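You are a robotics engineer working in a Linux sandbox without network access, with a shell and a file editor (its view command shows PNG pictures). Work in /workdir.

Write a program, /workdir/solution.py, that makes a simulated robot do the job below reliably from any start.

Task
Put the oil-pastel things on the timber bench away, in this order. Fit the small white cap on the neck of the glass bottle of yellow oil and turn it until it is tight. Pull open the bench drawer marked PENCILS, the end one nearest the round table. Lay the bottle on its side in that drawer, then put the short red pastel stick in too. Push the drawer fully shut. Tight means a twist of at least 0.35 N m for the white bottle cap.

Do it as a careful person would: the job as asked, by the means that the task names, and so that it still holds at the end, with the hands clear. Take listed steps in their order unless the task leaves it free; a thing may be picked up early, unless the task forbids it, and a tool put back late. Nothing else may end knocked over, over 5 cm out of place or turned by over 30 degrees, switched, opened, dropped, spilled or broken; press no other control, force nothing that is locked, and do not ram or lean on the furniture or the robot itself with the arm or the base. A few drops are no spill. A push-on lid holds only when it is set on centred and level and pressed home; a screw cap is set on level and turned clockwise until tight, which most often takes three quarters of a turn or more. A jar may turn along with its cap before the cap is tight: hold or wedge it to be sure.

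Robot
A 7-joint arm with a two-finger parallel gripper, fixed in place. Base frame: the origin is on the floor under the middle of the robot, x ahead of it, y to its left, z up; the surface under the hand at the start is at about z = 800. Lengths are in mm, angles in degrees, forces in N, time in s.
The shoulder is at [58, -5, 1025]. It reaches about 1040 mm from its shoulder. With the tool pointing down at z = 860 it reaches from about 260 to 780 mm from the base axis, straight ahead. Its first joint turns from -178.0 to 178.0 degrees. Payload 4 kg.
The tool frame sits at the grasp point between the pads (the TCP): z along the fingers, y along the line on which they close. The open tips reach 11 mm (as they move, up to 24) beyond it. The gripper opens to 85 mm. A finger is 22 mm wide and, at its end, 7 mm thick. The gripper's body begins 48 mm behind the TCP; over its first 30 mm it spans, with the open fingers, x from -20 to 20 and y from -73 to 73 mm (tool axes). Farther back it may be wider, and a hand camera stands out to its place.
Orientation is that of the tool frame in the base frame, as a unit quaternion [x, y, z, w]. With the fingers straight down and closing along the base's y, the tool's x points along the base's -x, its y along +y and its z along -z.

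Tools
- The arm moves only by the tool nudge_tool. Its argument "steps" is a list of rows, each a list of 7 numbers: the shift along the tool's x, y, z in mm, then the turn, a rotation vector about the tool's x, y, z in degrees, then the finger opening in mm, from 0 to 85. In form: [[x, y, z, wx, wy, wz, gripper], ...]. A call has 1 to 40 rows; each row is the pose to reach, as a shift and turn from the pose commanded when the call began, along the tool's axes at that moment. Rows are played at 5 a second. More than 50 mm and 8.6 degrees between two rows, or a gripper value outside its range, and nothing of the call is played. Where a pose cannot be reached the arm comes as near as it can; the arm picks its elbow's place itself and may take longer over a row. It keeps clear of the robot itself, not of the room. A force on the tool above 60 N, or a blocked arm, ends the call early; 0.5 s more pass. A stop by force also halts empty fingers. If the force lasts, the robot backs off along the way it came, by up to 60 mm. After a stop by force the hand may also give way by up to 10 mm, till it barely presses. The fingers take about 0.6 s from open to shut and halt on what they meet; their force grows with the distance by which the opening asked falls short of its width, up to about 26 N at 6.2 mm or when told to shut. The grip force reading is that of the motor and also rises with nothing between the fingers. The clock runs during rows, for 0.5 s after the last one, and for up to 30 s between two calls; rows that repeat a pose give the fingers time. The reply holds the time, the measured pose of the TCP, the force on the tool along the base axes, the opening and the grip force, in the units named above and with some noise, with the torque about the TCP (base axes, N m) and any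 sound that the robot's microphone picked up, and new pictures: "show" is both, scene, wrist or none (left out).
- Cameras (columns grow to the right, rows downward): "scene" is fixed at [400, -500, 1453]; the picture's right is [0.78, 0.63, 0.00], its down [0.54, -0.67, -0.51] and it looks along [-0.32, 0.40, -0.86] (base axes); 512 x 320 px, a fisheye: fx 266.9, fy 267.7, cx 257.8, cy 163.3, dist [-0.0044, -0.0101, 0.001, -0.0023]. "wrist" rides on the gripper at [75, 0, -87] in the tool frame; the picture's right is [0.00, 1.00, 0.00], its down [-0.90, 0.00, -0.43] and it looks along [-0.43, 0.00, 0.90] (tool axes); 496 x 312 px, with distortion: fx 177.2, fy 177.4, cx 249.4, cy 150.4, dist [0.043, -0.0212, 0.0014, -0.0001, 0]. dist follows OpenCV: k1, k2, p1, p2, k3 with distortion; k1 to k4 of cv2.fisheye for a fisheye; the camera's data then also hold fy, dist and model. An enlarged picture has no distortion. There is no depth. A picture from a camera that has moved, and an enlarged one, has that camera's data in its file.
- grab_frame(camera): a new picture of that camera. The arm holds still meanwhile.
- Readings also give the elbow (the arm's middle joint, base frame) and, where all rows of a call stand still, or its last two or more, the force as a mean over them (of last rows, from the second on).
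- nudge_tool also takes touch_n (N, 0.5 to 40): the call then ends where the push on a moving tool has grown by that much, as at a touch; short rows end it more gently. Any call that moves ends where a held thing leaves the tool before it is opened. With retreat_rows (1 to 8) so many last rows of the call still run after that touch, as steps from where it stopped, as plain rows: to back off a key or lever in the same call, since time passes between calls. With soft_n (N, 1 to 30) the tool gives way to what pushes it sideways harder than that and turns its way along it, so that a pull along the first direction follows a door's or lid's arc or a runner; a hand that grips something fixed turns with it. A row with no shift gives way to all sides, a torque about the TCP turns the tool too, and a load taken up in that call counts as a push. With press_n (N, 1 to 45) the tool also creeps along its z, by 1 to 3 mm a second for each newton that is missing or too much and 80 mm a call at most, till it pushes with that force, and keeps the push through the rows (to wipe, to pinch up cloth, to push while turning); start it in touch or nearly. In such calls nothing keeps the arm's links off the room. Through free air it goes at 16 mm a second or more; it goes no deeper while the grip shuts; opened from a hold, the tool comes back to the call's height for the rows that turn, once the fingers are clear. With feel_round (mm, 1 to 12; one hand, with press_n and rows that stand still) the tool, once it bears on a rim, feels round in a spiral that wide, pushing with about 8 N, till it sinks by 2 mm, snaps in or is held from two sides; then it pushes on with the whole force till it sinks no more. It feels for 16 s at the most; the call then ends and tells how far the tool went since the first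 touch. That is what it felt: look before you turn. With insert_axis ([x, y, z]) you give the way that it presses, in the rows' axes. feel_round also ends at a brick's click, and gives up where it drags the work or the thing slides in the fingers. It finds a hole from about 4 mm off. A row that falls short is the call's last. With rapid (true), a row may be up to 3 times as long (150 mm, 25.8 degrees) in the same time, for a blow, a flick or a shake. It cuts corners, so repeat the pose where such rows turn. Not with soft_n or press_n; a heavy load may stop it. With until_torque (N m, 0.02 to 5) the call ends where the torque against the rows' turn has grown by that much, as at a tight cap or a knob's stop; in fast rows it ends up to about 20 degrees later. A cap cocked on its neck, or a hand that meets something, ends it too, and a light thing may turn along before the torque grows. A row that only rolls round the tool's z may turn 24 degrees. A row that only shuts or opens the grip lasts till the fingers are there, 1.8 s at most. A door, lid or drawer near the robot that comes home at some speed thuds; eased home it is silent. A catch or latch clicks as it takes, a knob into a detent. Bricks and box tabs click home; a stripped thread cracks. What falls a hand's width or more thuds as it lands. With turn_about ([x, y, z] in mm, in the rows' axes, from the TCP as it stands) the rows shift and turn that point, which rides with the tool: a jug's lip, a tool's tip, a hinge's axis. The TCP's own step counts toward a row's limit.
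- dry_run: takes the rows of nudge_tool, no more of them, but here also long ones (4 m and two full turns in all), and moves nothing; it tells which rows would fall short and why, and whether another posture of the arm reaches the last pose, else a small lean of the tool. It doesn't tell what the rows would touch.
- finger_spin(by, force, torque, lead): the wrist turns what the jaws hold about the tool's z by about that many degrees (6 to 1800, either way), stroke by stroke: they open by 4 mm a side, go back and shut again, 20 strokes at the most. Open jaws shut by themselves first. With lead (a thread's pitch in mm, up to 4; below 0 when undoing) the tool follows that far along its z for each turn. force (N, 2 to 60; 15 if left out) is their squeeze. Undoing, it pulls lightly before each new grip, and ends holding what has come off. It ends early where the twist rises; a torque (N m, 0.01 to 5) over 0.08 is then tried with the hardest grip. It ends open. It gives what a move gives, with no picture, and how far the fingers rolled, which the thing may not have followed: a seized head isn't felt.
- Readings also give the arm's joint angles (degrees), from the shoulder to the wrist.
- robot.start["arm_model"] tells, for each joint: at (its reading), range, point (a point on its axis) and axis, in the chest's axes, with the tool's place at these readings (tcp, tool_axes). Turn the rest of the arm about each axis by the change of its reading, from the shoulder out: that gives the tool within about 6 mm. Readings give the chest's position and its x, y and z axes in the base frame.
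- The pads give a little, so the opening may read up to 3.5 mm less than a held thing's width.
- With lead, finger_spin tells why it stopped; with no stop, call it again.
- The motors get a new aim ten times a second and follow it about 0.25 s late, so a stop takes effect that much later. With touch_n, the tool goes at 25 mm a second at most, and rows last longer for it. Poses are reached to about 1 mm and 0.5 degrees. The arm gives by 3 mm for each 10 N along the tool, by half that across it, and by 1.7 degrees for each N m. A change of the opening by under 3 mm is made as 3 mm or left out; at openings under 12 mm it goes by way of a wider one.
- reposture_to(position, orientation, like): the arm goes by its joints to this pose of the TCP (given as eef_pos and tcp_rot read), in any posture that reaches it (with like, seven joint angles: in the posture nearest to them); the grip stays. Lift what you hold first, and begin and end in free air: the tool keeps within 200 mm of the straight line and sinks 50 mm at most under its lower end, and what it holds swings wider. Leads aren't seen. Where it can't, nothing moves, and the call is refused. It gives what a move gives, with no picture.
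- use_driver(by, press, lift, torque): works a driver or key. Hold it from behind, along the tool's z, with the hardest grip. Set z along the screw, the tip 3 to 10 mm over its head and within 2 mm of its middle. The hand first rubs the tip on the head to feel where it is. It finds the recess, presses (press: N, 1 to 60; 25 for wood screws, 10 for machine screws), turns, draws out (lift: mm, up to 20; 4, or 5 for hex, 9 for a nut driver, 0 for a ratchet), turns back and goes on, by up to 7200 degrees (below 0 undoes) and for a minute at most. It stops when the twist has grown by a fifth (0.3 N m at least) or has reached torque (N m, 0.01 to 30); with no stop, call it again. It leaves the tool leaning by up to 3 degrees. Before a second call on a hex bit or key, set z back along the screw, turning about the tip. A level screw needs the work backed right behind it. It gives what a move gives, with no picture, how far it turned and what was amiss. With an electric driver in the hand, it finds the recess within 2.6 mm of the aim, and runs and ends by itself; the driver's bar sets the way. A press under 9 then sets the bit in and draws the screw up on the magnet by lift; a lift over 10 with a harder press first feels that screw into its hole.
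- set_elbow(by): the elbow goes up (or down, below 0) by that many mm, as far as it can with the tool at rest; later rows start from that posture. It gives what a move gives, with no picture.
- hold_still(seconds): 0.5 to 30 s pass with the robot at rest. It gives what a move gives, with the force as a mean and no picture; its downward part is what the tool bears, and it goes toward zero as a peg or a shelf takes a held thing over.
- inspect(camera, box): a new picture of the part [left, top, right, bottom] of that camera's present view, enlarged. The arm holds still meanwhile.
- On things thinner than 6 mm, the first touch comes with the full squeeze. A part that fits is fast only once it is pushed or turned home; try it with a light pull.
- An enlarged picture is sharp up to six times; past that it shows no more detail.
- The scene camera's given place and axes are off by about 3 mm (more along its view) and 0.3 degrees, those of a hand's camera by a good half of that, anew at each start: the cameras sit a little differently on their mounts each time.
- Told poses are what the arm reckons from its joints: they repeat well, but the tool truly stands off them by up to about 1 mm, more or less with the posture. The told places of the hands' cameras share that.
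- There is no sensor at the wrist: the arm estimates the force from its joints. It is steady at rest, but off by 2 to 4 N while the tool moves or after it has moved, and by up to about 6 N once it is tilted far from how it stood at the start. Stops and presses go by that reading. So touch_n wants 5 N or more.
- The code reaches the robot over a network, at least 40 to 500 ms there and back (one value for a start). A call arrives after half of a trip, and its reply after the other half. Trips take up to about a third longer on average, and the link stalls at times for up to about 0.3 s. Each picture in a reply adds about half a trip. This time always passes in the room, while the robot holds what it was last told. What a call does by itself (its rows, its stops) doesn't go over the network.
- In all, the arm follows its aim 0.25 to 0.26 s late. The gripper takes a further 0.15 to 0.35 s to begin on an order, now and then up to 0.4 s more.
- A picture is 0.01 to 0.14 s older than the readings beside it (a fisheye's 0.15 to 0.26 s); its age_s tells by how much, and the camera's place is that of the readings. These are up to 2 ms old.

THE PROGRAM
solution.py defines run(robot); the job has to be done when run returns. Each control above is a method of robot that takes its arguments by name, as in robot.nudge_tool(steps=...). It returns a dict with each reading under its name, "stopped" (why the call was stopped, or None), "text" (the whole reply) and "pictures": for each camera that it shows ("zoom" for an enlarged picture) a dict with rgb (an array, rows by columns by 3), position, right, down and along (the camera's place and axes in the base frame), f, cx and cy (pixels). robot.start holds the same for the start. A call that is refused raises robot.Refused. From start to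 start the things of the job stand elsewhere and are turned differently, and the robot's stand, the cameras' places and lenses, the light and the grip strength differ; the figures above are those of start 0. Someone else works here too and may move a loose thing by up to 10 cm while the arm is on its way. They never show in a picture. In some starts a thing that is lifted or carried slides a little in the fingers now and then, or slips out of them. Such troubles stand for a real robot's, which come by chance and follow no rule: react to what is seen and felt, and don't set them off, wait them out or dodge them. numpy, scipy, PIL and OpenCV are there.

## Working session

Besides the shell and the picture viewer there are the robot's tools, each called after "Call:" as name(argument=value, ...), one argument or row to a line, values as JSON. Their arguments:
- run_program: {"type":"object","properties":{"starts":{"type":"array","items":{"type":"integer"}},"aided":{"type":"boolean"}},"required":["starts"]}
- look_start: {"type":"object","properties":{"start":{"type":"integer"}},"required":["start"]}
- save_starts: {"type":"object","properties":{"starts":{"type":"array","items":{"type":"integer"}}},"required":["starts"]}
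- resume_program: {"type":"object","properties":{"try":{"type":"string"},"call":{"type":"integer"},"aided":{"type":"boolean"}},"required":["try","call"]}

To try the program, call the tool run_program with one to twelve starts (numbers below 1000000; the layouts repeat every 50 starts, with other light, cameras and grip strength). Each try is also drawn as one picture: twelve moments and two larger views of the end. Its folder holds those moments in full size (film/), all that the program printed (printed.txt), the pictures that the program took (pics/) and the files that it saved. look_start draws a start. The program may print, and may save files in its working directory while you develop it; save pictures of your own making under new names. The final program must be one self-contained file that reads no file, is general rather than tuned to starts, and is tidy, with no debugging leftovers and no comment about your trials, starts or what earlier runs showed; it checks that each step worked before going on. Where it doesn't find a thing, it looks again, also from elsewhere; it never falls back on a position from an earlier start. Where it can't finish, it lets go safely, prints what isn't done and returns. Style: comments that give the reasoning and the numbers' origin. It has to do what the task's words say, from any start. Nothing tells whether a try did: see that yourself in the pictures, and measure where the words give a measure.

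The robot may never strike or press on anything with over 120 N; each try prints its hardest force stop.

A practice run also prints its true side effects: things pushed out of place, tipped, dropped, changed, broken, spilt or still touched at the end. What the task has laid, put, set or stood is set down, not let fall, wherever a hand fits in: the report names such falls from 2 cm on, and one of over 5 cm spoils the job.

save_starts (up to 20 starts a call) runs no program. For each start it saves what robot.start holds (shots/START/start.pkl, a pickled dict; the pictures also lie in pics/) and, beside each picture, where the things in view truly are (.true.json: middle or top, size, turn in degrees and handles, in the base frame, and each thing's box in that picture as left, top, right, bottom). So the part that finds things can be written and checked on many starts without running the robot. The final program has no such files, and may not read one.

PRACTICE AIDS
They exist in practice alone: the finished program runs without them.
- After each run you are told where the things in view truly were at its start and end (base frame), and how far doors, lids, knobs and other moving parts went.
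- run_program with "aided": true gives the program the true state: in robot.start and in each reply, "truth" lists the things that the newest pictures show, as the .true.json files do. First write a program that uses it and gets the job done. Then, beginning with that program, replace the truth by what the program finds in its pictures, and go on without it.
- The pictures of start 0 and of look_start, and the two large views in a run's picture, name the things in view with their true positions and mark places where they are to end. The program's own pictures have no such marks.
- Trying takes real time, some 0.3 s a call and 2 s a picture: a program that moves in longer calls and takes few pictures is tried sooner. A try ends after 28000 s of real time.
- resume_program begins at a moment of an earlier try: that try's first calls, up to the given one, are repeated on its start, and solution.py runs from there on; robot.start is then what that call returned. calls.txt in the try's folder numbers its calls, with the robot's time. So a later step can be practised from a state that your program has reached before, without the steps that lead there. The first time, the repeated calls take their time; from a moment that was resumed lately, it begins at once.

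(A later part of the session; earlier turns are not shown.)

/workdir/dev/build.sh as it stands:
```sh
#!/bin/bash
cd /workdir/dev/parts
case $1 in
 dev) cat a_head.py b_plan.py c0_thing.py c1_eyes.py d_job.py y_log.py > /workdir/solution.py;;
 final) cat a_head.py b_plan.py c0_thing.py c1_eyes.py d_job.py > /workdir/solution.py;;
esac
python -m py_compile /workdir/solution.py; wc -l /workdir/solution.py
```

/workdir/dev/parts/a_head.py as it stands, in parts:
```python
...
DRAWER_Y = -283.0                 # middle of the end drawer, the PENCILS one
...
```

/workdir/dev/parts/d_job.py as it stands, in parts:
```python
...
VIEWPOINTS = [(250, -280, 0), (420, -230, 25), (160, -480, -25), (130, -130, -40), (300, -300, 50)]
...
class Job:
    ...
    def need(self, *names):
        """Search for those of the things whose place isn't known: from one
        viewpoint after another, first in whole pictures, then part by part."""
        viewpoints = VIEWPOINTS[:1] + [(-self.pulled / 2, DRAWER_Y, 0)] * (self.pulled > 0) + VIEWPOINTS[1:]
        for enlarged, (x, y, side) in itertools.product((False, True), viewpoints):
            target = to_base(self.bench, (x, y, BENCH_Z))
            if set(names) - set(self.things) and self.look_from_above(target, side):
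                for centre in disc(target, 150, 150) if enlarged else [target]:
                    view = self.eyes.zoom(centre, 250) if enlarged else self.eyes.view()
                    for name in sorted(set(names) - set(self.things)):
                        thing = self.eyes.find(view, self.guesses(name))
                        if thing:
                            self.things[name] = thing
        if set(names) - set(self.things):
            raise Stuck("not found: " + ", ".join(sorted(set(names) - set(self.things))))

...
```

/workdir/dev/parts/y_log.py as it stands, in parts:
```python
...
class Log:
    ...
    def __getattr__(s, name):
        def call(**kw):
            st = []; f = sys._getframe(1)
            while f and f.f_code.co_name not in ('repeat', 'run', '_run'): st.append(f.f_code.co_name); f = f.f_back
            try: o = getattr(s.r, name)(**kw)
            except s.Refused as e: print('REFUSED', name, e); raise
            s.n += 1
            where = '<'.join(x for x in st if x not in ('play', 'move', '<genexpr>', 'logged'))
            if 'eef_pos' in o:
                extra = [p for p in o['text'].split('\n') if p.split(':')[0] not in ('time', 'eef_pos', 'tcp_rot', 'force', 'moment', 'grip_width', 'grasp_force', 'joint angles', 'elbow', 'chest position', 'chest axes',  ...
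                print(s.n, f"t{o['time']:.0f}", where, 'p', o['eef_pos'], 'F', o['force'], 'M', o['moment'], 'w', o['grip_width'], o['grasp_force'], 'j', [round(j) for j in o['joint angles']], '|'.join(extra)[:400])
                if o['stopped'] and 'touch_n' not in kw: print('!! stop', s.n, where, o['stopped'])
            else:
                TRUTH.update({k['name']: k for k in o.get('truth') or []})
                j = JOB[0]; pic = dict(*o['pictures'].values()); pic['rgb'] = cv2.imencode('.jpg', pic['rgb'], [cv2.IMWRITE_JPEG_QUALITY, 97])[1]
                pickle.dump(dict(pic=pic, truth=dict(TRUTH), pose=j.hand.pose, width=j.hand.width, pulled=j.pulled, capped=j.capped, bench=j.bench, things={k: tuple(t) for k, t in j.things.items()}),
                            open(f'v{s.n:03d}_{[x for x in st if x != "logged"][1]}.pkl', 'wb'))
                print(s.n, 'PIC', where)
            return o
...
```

```bash
cd /workdir; python - <<'E'
p='dev/parts/d_job.py'; s=open(p).read()
s=s.replace('''        viewpoints = VIEWPOINTS[:1] + [(-self.pulled / 2, DRAWER_Y, 0)] * (self.pulled > 0) + VIEWPOINTS[1:]
''','''        viewpoints = list(VIEWPOINTS)
        if self.pulled > 0:
            viewpoints.insert(1, (-self.pulled / 2, DRAWER_Y, 0))
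''')
open(p,'w').write(s)
E
dev/build.sh dev; grep -h '^  \|^!!' runs/026_start127/log.txt; grep 'tighten' runs/026_start127/log.txt | cut -c1-150 | sed 's/<genexpr>//; s/<tighten_cap<cap_bottle//'
```

```text
1560 /workdir/solution.py
  BENCH [ 601.9 -398. ] -89.8 0.8
  BENCH [ 601.9 -399.5] -89.8 0.69
  LOOK bottle [ 507.3 -674.9  870.5] 0  score 0.76 change 1.1 err [0.3 0.1] tilt 0
  LOOK cap [ 499.6 -529.4  811.5] 0  score 0.70 change 1.9 err [-0.4  0.6] tilt 0
  LOOK pastel [ 236.7 -635.7  806. ] 332 lying score 0.79 change 1.8 err [-0.3  0.3] tilt 0
  LOOK bottle [ 505.6 -674.9  870.2] 0  score 0.71 change 1.8 err [-1.4  0.1] tilt 0
  LOOK bottle [ 505.6 -675.4  871. ] 0  score 0.61 change 0.9 err [-1.4 -0.4] tilt 0
  LOOK bottle [ 505.6 -674.1  871.2] 0  score 0.61 change 1.3 err [-1.4  0.9] tilt 0
  LOOK cap [ 502.1 -529.4  811.8] 0  score 0.75 change 2.5 err [2.1 0.6] tilt 0
  LOOK cap [ 502.3 -529.4  812.5] 0  score 0.74 change 0.8 err [2.3 0.6] tilt 0
  LOOK cap [ 501.8 -529.6  812.8] 0  score 0.73 change 0.6 err [1.8 0.4] tilt 0
  LOOK bottle [ 337.7 -518.2  872. ] 325  score 0.69 change 7.9 err [2.7 0.8] tilt 0
  CAPNECK (array([ 340.8, -518. ,  966. ]), array([ 337.9, -518.3,  944.1])) from [ 337.6 -517.9  966. ] [ 337.7 -518.2  872. ] [[338.0, -518.0, 965.0], [335.0, -519.0, 871.0]]
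!! torque 0.34
  TORQUE 0.52
  HANDLE [-1.5 -0.   2. ] 0.0
  HANDLE [-0.5  1.   2. ] 257.4991439041106
58 t112 go p [335.5, -518.4, 916.2] F [-0.2, 0.9, 1.2] M [-0.08, -0.06, 0.07] w 85.3 0.0 j [-43, 48, 42, 66, -31, 76, -34] 
59 t114 turn_step p [335.5, -518.3, 915.7] F [-0.9, 0.9, 0.6] M [-0.1, -0.06, -0.04] w 85.3 0.1 j [-42, 48, 43, 67, -31, 77, -3
60 t115 turn_step p [335.7, -518.3, 915.4] F [-0.9, 1.0, 1.0] M [-0.25, 0.15, 0.0] w 85.3 0.1 j [-41, 49, 45, 67, -33, 77, -40]
61 t117 turn_step p [335.8, -518.5, 915.4] F [-1.2, 0.9, -0.5] M [-0.04, 0.05, 0.0] w 85.3 0.0 j [-41, 49, 46, 67, -34, 77, -44
62 t119 turn_step p [335.2, -518.3, 915.6] F [0.0, 0.9, 0.3] M [0.04, 0.03, 0.04] w 85.3 0.0 j [-41, 49, 47, 67, -34, 77, -47] 
63 t120 go<settle p [335.8, -518.6, 910.2] F [0.7, 0.2, -0.1] M [0.04, 0.14, 0.14] w 85.3 0.1 j [-41, 49, 46, 67, -34, 77, -47]
64 t122 feel p [335.9, -519.2, 898.5] F [-0.1, 1.5, 0.5] M [-0.14, 0.13, 0.02] w 85.3 0.1 j [-41, 50, 46, 68, -35, 75, -47] sto
65 t124 turn_step p [336.1, -519.8, 898.1] F [-0.8, 4.1, 17.3] M [-0.1, 0.15, -0.03] w 85.3 0.0 j [-41, 50, 46, 69, -35, 74, -4
66 t125 turn_step p [336.4, -519.9, 898.0] F [-2.3, 4.2, 24.2] M [-0.14, 0.02, -0.03] w 85.3 0.1 j [-41, 50, 46, 69, -35, 74, -
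67 t127 turn_step p [336.5, -519.9, 897.9] F [-1.6, 2.4, 32.3] M [-0.01, 0.08, -0.03] w 85.3 0.1 j [-41, 50, 46, 69, -35, 74, -
68 t129 turn_step p [336.5, -520.0, 897.8] F [-1.4, 2.8, 39.3] M [0.06, 0.1, -0.03] w 85.3 0.1 j [-41, 49, 46, 70, -35, 73, -46
69 t130 turn_step p [336.5, -520.0, 897.7] F [-0.6, 2.6, 43.4] M [0.1, 0.18, -0.04] w 85.3 0.0 j [-41, 49, 46, 70, -35, 73, -46
70 t132 turn_step p [336.5, -520.0, 897.7] F [-1.8, 1.6, 43.7] M [0.33, 0.11, 0.08] w 85.3 0.0 j [-40, 50, 46, 70, -36, 73, -50
71 t134 turn_step p [336.4, -519.9, 897.6] F [-1.1, 0.7, 44.2] M [0.14, -0.04, 0.37] w 85.3 0.1 j [-40, 50, 47, 70, -36, 74, -5
72 t135 turn_step p [336.3, -519.9, 897.6] F [-0.8, 2.2, 43.6] M [0.25, -0.01, 0.48] w 85.3 0.1 j [-40, 50, 48, 70, -37, 74, -5
73 t137 turn_step p [335.9, -519.7, 897.5] F [-3.4, 1.7, 45.7] M [0.26, -0.29, 0.57] w 85.3 0.0 j [-40, 50, 49, 70, -38, 74, -6
74 t139 turn_step p [335.2, -519.6, 897.4] F [0.0, 0.0, 44.8] M [0.34, 0.07, 0.31] w 85.3 0.2 j [-39, 50, 49, 70, -38, 75, -64]
75 t140 turn_step p [335.0, -519.6, 897.4] F [0.2, 0.6, 43.9] M [0.28, 0.2, 0.31] w 85.3 0.0 j [-39, 50, 50, 70, -39, 74, -67] 
76 t142 turn_step p [335.0, -519.5, 897.4] F [-2.7, 4.7, 44.3] M [0.07, -0.03, 0.36] w 85.3 0.1 j [-39, 51, 51, 70, -40, 75, -7
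77 t144 turn_step p [334.1, -518.9, 897.7] F [-0.7, 0.4, 43.5] M [0.28, 0.13, 0.36] w 85.3 0.0 j [-38, 51, 52, 71, -40, 75, -74
78 t146 turn_step p [333.9, -518.4, 897.7] F [-0.6, 0.8, 45.1] M [0.32, 0.16, 0.36] w 85.3 0.0 j [-38, 51, 53, 71, -41, 75, -78
79 t149 turn_step p [335.3, -518.4, 899.0] F [-0.4, 2.3, 1.1] M [-0.24, 0.1, -0.08] w 85.3 0.0 j [-38, 52, 53, 68, -40, 78, -80
80 t150 go p [336.2, -519.1, 927.0] F [-0.8, 0.9, -2.0] M [-0.06, -0.07, 0.05] w 85.3 0.1 j [-39, 50, 53, 66, -39, 81, -81] 
81 t154 go p [336.3, -518.7, 915.6] F [-0.3, 0.7, 0.8] M [-0.12, -0.02, -0.09] w 85.3 0.1 j [-44, 47, 38, 67, -28, 75, -23] 
82 t156 turn_step p [336.2, -518.9, 916.1] F [-1.4, 0.6, 0.6] M [-0.18, -0.08, -0.06] w 85.3 0.0 j [-44, 47, 39, 67, -28, 75, -
83 t157 turn_step p [336.0, -518.9, 916.6] F [-1.4, 1.5, 0.3] M [-0.33, -0.14, 0.05] w 85.3 0.1 j [-43, 48, 41, 67, -30, 76, -2
84 t159 turn_step p [336.5, -518.8, 916.5] F [-1.4, 0.0, -0.6] M [-0.05, -0.21, 0.07] w 85.3 0.1 j [-42, 48, 42, 67, -31, 76, -
85 t161 turn_step p [336.2, -519.0, 915.7] F [-1.5, -0.4, 0.2] M [-0.04, -0.19, 0.09] w 85.3 0.1 j [-42, 48, 43, 67, -31, 76, -
86 t162 go<settle p [336.1, -519.0, 910.2] F [-1.0, 0.0, 2.4] M [-0.03, -0.08, 0.05] w 85.3 0.0 j [-42, 48, 43, 67, -31, 75, -3
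87 t164 feel p [336.3, -519.4, 898.2] F [-0.5, 0.6, 1.6] M [0.05, -0.14, -0.09] w 85.3 0.0 j [-42, 49, 42, 68, -32, 74, -36] st
88 t166 turn_step p [336.7, -520.0, 898.1] F [-0.1, 3.5, 15.6] M [-0.03, 0.03, -0.14] w 85.3 0.1 j [-42, 49, 42, 69, -32, 73, -
89 t167 turn_step p [337.0, -520.0, 898.0] F [-2.3, 3.1, 23.6] M [-0.1, -0.07, -0.14] w 85.3 0.0 j [-42, 49, 42, 69, -32, 73, -
90 t169 turn_step p [337.1, -520.3, 897.9] F [-2.3, 4.3, 32.3] M [-0.07, -0.02, -0.14] w 85.3 0.2 j [-42, 48, 42, 69, -32, 72, 
91 t171 turn_step p [337.1, -520.3, 897.8] F [-1.6, 2.2, 38.6] M [0.1, 0.06, -0.13] w 85.3 0.1 j [-42, 48, 42, 70, -32, 72, -35
92 t172 turn_step p [337.2, -520.5, 897.7] F [-2.2, 4.2, 44.7] M [0.08, 0.11, -0.13] w 85.3 0.2 j [-42, 48, 42, 70, -32, 72, -3
93 t174 turn_step p [336.8, -520.1, 897.7] F [-1.6, -0.6, 42.4] M [0.41, 0.24, 0.52] w 85.3 0.1 j [-42, 49, 43, 70, -32, 72, -3
94 t176 turn_step p [336.4, -520.1, 897.7] F [-3.0, 2.0, 43.5] M [0.24, 0.09, 0.45] w 85.3 0.1 j [-41, 49, 44, 70, -33, 72, -42
95 t178 turn_step p [335.7, -519.7, 897.6] F [-3.2, 1.2, 44.6] M [0.38, 0.05, 0.57] w 85.3 0.1 j [-41, 49, 44, 70, -34, 72, -46
96 t179 turn_step p [334.8, -519.3, 897.5] F [-1.6, -1.9, 43.1] M [0.53, 0.32, 0.61] w 85.3 0.0 j [-41, 49, 45, 70, -34, 72, -4
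97 t181 turn_step p [334.9, -519.1, 897.5] F [-3.5, 1.3, 43.6] M [0.39, 0.12, 0.5] w 85.3 0.1 j [-40, 49, 46, 70, -35, 73, -52]
98 t183 turn_step p [334.4, -519.1, 897.5] F [-2.9, 0.6, 44.2] M [0.31, 0.07, 0.53] w 85.3 0.1 j [-40, 50, 47, 70, -36, 73, -56
99 t184 turn_step p [333.9, -519.3, 897.6] F [-3.0, -0.5, 44.8] M [0.6, -0.09, 0.57] w 85.3 0.0 j [-40, 50, 48, 70, -36, 74, -6
100 t186 turn_step p [333.8, -519.5, 897.6] F [-2.0, 1.7, 43.6] M [0.48, 0.27, 0.61] w 85.3 0.0 j [-40, 50, 48, 70, -37, 74, -6
101 t188 turn_step p [333.1, -519.1, 897.4] F [-1.8, -1.0, 43.0] M [0.49, 0.36, 0.56] w 85.3 0.0 j [-39, 50, 49, 70, -38, 74, -
102 t192 turn_step p [336.2, -518.9, 899.2] F [-2.3, 0.7, 1.5] M [0.11, 0.02, 0.03] w 85.3 0.1 j [-40, 51, 49, 68, -37, 76, -69
103 t193 go p [336.4, -519.3, 927.9] F [0.1, -0.3, -2.3] M [-0.08, -0.07, -0.02] w 85.3 0.0 j [-40, 49, 50, 66, -36, 80, -70] 
```

Call:
run_program(
  starts=[126,128,129,130,131,132,133,134,135,136,137,116],
  aided=true,
)

```text
start 126: the program ran to its end; ended at 348 s after 167 calls; force stops 0; side effects: none; picture: runs/027_start126/film.png
truly, at the start (base frame, mm): linseed oil bottle middle [716.0, -35.0, 871.0], turned -16.0 degrees; pencils drawer middle [682.0, -304.0, 670.0], slid to 0.0 (shut 0.0, open 340.0); dark red pastel middle [766.0, -361.0, 806.0], turned -139.0 degrees
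truly, at the end (base frame, mm): pencils drawer middle [682.0, -304.0, 670.0], slid to -0.0 (shut 0.0, open 340.0)
truly, parts that move: pencils drawer slides from 0 (shut) to 340 (open) mm: 0 at the start, 0 to 268.9 on the way, -0 at the end; rags drawer slides from 0 (shut) to 340 (open) mm: 0 at the start, 0 to 0 on the way, 0 at the end

start 128: the program ran to its end; ended at 302 s after 162 calls; force stops 0; side effects: none; picture: runs/027_start128/film.png
truly, at the start (base frame, mm): linseed oil bottle middle [296.0, -853.0, 871.0], turned -29.0 degrees; pencils drawer middle [267.0, -597.0, 670.0], slid to 0.0 (shut 0.0, open 340.0); dark red pastel middle [183.0, -496.0, 806.0], turned 38.0 degrees; white bottle cap middle [450.0, -530.0, 811.0], turned 180.0 degrees
truly, at the end (base frame, mm): pencils drawer middle [267.0, -597.0, 670.0], slid to -0.0 (shut 0.0, open 340.0)
truly, parts that move: pencils drawer slides from 0 (shut) to 340 (open) mm: 0 at the start, 0 to 258.7 on the way, -0 at the end; rags drawer slides from 0 (shut) to 340 (open) mm: 0 at the start, 0 to 0 on the way, 0 at the end; easel board turns from 0 (shut) to 65 (open) degrees: -0 at the start, -0 to -0 on the way, -0 at the end

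start 129: the program ran to its end; ended at 302 s after 171 calls; force stops 0; side effects: none; picture: runs/027_start129/film.png
truly, at the start (base frame, mm): linseed oil bottle middle [397.0, -839.0, 871.0], turned -91.0 degrees; pencils drawer middle [317.0, -647.0, 670.0], slid to 0.0 (shut 0.0, open 340.0); dark red pastel middle [244.0, -805.0, 806.0], turned -22.0 degrees; white bottle cap middle [500.0, -580.0, 811.0], turned 180.0 degrees
truly, at the end (base frame, mm): pencils drawer middle [317.0, -647.0, 670.0], slid to -0.0 (shut 0.0, open 340.0)
truly, parts that move: pencils drawer slides from 0 (shut) to 340 (open) mm: 0 at the start, 0 to 269.4 on the way, -0 at the end; rags drawer slides from 0 (shut) to 340 (open) mm: 0 at the start, 0 to 0 on the way, 0 at the end; easel board turns from 0 (shut) to 65 (open) degrees: -0 at the start, -0 to -0 on the way, -0 at the end

start 130: the program ran to its end; ended at 325 s after 173 calls; force stops 0; side effects: none; picture: runs/027_start130/film.png
truly, at the start (base frame, mm): linseed oil bottle middle [650.0, -387.0, 871.0], turned -28.0 degrees; pencils drawer middle [682.0, -304.0, 670.0], slid to 0.0 (shut 0.0, open 340.0); dark red pastel middle [648.0, -274.0, 806.0], turned -93.0 degrees
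truly, at the end (base frame, mm): pencils drawer middle [682.0, -304.0, 670.0], slid to 0.0 (shut 0.0, open 340.0)
truly, parts that move: pencils drawer slides from 0 (shut) to 340 (open) mm: 0 at the start, 0 to 269.1 on the way, 0 at the end; rags drawer slides from 0 (shut) to 340 (open) mm: 0 at the start, 0 to 0 on the way, 0 at the end

start 131: the program ran to its end; ended at 363 s after 176 calls; force stops 0; side effects: none; picture: runs/027_start131/film.png
truly, at the start (base frame, mm): linseed oil bottle middle [569.0, 645.0, 871.0], turned -65.0 degrees; pencils drawer middle [733.0, 397.0, 670.0], slid to 0.0 (shut 0.0, open 340.0); dark red pastel middle [763.0, 557.0, 806.0], turned -165.0 degrees
truly, at the end (base frame, mm): pencils drawer middle [733.0, 397.0, 670.0], slid to 0.0 (shut 0.0, open 340.0)
truly, parts that move: pencils drawer slides from 0 (shut) to 340 (open) mm: 0 at the start, 0 to 266.8 on the way, 0 at the end; rags drawer slides from 0 (shut) to 340 (open) mm: 0 at the start, 0 to 0 on the way, 0 at the end; easel board turns from 0 (shut) to 65 (open) degrees: -0 at the start, -0 to -0 on the way, -0 at the end

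start 132: the program crashed; ended at 279 s after 159 calls; force stops 0; side effects: none; picture: runs/027_start132/film.png
truly, at the start (base frame, mm): linseed oil bottle middle [740.0, -339.0, 871.0], turned -60.0 degrees; pencils drawer middle [717.0, -198.0, 670.0], slid to 0.0 (shut 0.0, open 340.0); dark red pastel middle [776.0, -244.0, 806.0], turned -9.0 degrees
truly, at the end (base frame, mm): linseed oil bottle middle [488.0, -34.0, 667.0], turned 14.0 degrees; pencils drawer middle [528.0, -8.0, 670.0], slid to 267.9 (shut 0.0, open 340.0); pencils drawer tray top [530.0, -10.0, 638.0], turned -135.0 degrees; dark red pastel middle [631.0, -200.0, 806.0], turned -6.0 degrees; raw linen canvas middle [619.0, -548.0, 809.0], turned -133.0 degrees; rags drawer middle [474.0, -442.0, 670.0], slid to 0.0 (shut 0.0, open 340.0); white bottle cap middle [472.0, 28.0, 667.0], turned 15.0 degrees
truly, parts that move: pencils drawer slides from 0 (shut) to 340 (open) mm: 0 at the start, 0 to 268.2 on the way, 267.9 at the end; rags drawer slides from 0 (shut) to 340 (open) mm: 0 at the start, 0 to 0 on the way, 0 at the end; easel board turns from 0 (shut) to 65 (open) degrees: -0 at the start, -0 to -0 on the way, -0 at the end
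d one
Traceback (most recent call last):
  File "solution.py", line 940, in repeat
    if step():
       ~~~~^^
  File "solution.py", line 1475, in put_pastel
    self.rearrange("pastel")
    ~~~~~~~~~~~~~~^^^^^^^^^^
  File "solution.py", line 1139, in rearrange
    if not any(self.bring_near(name) for name in names if name in self.things):
           ~~~^^^^^^^^^^^^^^^^^^^^^^^^^^^^^^^^^^^^^^^^^^^^^^^^^^^^^^^^^^^^^^^^
  File "solution.py", line 1139, in <genexpr>
    if not any(self.bring_near(name) for name in names if name in self.things):
               ~~~~~~~~~~~~~~~^^^^^^
  File "solution.py", line 1129, in bring_near
    self.hand.go(over, speed=110, spin=25)
    ~~~~~~~~~~~~^^^^^^^^^^^^^^^^^^^^^^^^^^
  File "solution.py", line 372, in go
    if not self.move(target, **options) and not self.move(target, 60, touch_n=15):
           ~~~~~~~~~^^^^^^^^^^^^^^^^^^^
  File "solution.py", line 364, in move
    return self.play(np.outer((1 - np.cos(np.pi * np.arange(1, count + 1) / count)) / 2, whole), **options)
           ~~~~~~~~~^^^^^^^^^^^^^^^^^^^^^^^^^^^^^^^^^^^^^^^^^^^^^^^^^^^^^^^^^^^^^^^^^^^^^^^^^^^^^^^^^^^^^^^
  File "solution.py", line 349, in play
    raise Slipped()
<run_path>.Slipped

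During handling of the above exception, another exception occurred:

Traceback (most recent call last):
  File "solution.py", line 1560, in run
    _run(Log(robot))
    ~~~~^^^^^^^^^^^^
  File "solution.py", line 1497, in run
    job.repeat(steps[0][1])
    ~~~~~~~~~~^^^^^^^^^^^^^
  File "solution.py", line 943, in repeat
    self.let_go()
    ~~~~~~~~~~~^^
  File "solution.py", line 1540, in logged
    r = inner(*a, **k); show(r, *a); return r
  File "solution.py", line 1074, in let_go
    self.hand.go(*way[::-1], speed=120)
    ~~~~~~~~~~~~^^^^^^^^^^^^^^^^^^^^^^^
  File "solution.py", line 372, in go
    if not self.move(target, **options) and not self.move(target, 60, touch_n=15):
           ~~~~~~~~~^^^^^^^^^^^^^^^^^^^
  File "solution.py", line 364, in move
    return self.play(np.outer((1 - np.cos(np.pi * np.arange(1, count + 1) / count)) / 2, whole), **options)
           ~~~~~~~~~^^^^^^^^^^^^^^^^^^^^^^^^^^^^^^^^^^^^^^^^^^^^^^^^^^^^^^^^^^^^^^^^^^^^^^^^^^^^^^^^^^^^^^^
  File "solution.py", line 349, in play
    raise Slipped()
<run_path>.Slipped

start 133: the program ran to its end; ended at 355 s after 192 calls; force stops 0; side effects: none; picture: runs/027_start133/film.png
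truly, at the start (base frame, mm): linseed oil bottle middle [866.0, -75.0, 871.0], turned -146.0 degrees; pencils drawer middle [697.0, -233.0, 670.0], slid to 0.0 (shut 0.0, open 340.0); dark red pastel middle [839.0, -269.0, 806.0], turned -124.0 degrees; white bottle cap middle [630.0, -50.0, 811.0], turned -90.0 degrees
truly, at the end (base frame, mm): pencils drawer middle [697.0, -233.0, 670.0], slid to -0.0 (shut 0.0, open 340.0)
truly, parts that move: pencils drawer slides from 0 (shut) to 340 (open) mm: 0 at the start, 0 to 268.2 on the way, -0 at the end; rags drawer slides from 0 (shut) to 340 (open) mm: 0 at the start, 0 to 0 on the way, 0 at the end
!! torque 0.17

start 134: the program ran to its end; ended at 267 s after 133 calls; force stops 0; side effects: none; picture: runs/027_start134/film.png
truly, at the start (base frame, mm): linseed oil bottle middle [601.0, 316.0, 871.0], turned 9.0 degrees; pencils drawer middle [799.0, 329.0, 670.0], slid to 0.0 (shut 0.0, open 340.0); dark red pastel middle [703.0, 466.0, 806.0], turned 137.0 degrees
truly, at the end (base frame, mm): pencils drawer middle [799.0, 329.0, 670.0], slid to 0.0 (shut 0.0, open 340.0)
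truly, parts that move: pencils drawer slides from 0 (shut) to 340 (open) mm: 0 at the start, 0 to 268.5 on the way, 0 at the end; rags drawer slides from 0 (shut) to 340 (open) mm: 0 at the start, 0 to 0 on the way, 0 at the end

start 135: the program ran to its end; ended at 375 s after 209 calls; force stops 0; side effects: none; picture: runs/027_start135/film.png
truly, at the start (base frame, mm): linseed oil bottle middle [456.0, 698.0, 871.0], turned -153.0 degrees; pencils drawer middle [374.0, 682.0, 670.0], slid to 0.0 (shut 0.0, open 340.0); dark red pastel middle [401.0, 814.0, 806.0], turned 108.0 degrees
truly, at the end (base frame, mm): pencils drawer middle [374.0, 682.0, 670.0], slid to -0.0 (shut 0.0, open 340.0)
truly, parts that move: pencils drawer slides from 0 (shut) to 340 (open) mm: 0 at the start, 0 to 269 on the way, -0 at the end; rags drawer slides from 0 (shut) to 340 (open) mm: 0 at the start, 0 to 0 on the way, 0 at the end; easel board turns from 0 (shut) to 65 (open) degrees: -0 at the start, -0 to -0 on the way, -0 at the end
!! again pastel [384.3 547.8 806. ] [381.3 546.8 806. ]

start 136: the program ran to its end; ended at 328 s after 192 calls; force stops 0; side effects: none; picture: runs/027_start136/film.png
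truly, at the start (base frame, mm): linseed oil bottle middle [814.0, -329.0, 871.0], turned -129.0 degrees; pencils drawer middle [682.0, -304.0, 670.0], slid to 0.0 (shut 0.0, open 340.0); dark red pastel middle [697.0, -514.0, 806.0], turned 145.0 degrees
truly, at the end (base frame, mm): pencils drawer middle [682.0, -304.0, 670.0], slid to 0.0 (shut 0.0, open 340.0)
truly, parts that move: pencils drawer slides from 0 (shut) to 340 (open) mm: 0 at the start, 0 to 268.5 on the way, 0 at the end; rags drawer slides from 0 (shut) to 340 (open) mm: 0 at the start, 0 to 0 on the way, 0 at the end; easel board turns from 0 (shut) to 65 (open) degrees: -0 at the start, -0 to -0 on the way, -0 at the end

start 137: the program ran to its end; ended at 343 s after 165 calls; force stops 0; side effects: none; picture: runs/027_start137/film.png
truly, at the start (base frame, mm): linseed oil bottle middle [869.0, -326.0, 871.0], turned 128.0 degrees; pencils drawer middle [682.0, -233.0, 670.0], slid to 0.0 (shut 0.0, open 340.0); dark red pastel middle [552.0, -277.0, 806.0], turned 51.0 degrees
truly, at the end (base frame, mm): pencils drawer middle [682.0, -233.0, 670.0], slid to -0.0 (shut 0.0, open 340.0)
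truly, parts that move: pencils drawer slides from 0 (shut) to 340 (open) mm: 0 at the start, 0 to 268.4 on the way, -0 at the end; rags drawer slides from 0 (shut) to 340 (open) mm: 0 at the start, 0 to 0 on the way, 0 at the end; easel board turns from 0 (shut) to 65 (open) degrees: -0 at the start, -0 to -0 on the way, -0 at the end

start 116: the program ran to its end; ended at 58 s after 36 calls; force stops 0; side effects: none; picture: runs/027_start116/film.png
truly, at the start (base frame, mm): linseed oil bottle middle [153.0, 981.0, 871.0], turned 9.0 degrees; pencils drawer middle [233.0, 697.0, 670.0], slid to 0.0 (shut 0.0, open 340.0); dark red pastel middle [202.0, 859.0, 806.0], turned -107.0 degrees
truly, at the end (base frame, mm): linseed oil bottle middle [152.0, 979.0, 871.0], turned 9.0 degrees; pencils drawer middle [233.0, 697.0, 670.0], slid to 0.0 (shut 0.0, open 340.0); dark red pastel middle [202.0, 859.0, 806.0], turned -107.0 degrees; white bottle cap middle [50.0, 630.0, 811.0], turned 0.0 degrees; oak panel middle [110.0, 1295.0, 806.0], turned -2.0 degrees; sanding block middle [300.0, 1300.0, 815.0], turned 80.0 degrees
truly, parts that move: pencils drawer slides from 0 (shut) to 340 (open) mm: 0 at the start, 0 to 0 on the way, 0 at the end
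!! stop 30 go<bring_near<rearrange<cap_bottle stopped in row 5: the arm was blocked; the commanded pose is now the measured one
Stopped: the arm was stopped on its way. Not done: capping the bottle, opening the drawer, laying the bottle in the drawer, putting the pastel in, shutting the drawer.
!! let go 36
```

```bash
cd /workdir; ls; ls dev dev/parts; wc -l dev/parts/*; cat dev/build.sh; ls runs | tail -30
```

```text
__pycache__
dev
pics
runs
shots
solution.py
start0
view
dev:
build.sh
e1.py
e2.py
e3.py
e4.py
fake.py
fk.sh
kin.py
m1.py
mont.py
moves.py
old
parts
pq.sh
pr.sh
show.py
summ.py
t1.py
t10.py
t11.py
t12.py
t13.py
t14.py
t15.py
t2.py
t3.py
t4.py
t5.py
t6.py
t7.py
t8.py
t9.py
truth.py
vl.py
vv.py
xlib.py

dev/parts:
a_head.py
b_plan.py
c0_thing.py
c1_eyes.py
c1_view.py
d_job.py
x_shim.py
y_log.py
z_collect.py
  139 dev/parts/a_head.py
  301 dev/parts/b_plan.py
   66 dev/parts/c0_thing.py
  315 dev/parts/c1_eyes.py
  223 dev/parts/c1_view.py
  683 dev/parts/d_job.py
   69 dev/parts/x_shim.py
   56 dev/parts/y_log.py
    8 dev/parts/z_collect.py
 1860 total
#!/bin/bash
cd /workdir/dev/parts
case $1 in
 dev) cat a_head.py b_plan.py c0_thing.py c1_eyes.py d_job.py y_log.py > /workdir/solution.py;;
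 final) cat a_head.py b_plan.py c0_thing.py c1_eyes.py d_job.py > /workdir/solution.py;;
esac
python -m py_compile /workdir/solution.py; wc -l /workdir/solution.py
024_start108
024_start111
024_start112
024_start113
025_start114
025_start115
025_start116
025_start117
025_start118
025_start119
025_start120
025_start121
025_start122
025_start123
025_start124
025_start125
026_start126
026_start127
027_start116
027_start126
027_start128
027_start129
027_start130
027_start131
027_start132
027_start133
027_start134
027_start135
027_start136
027_start137
```

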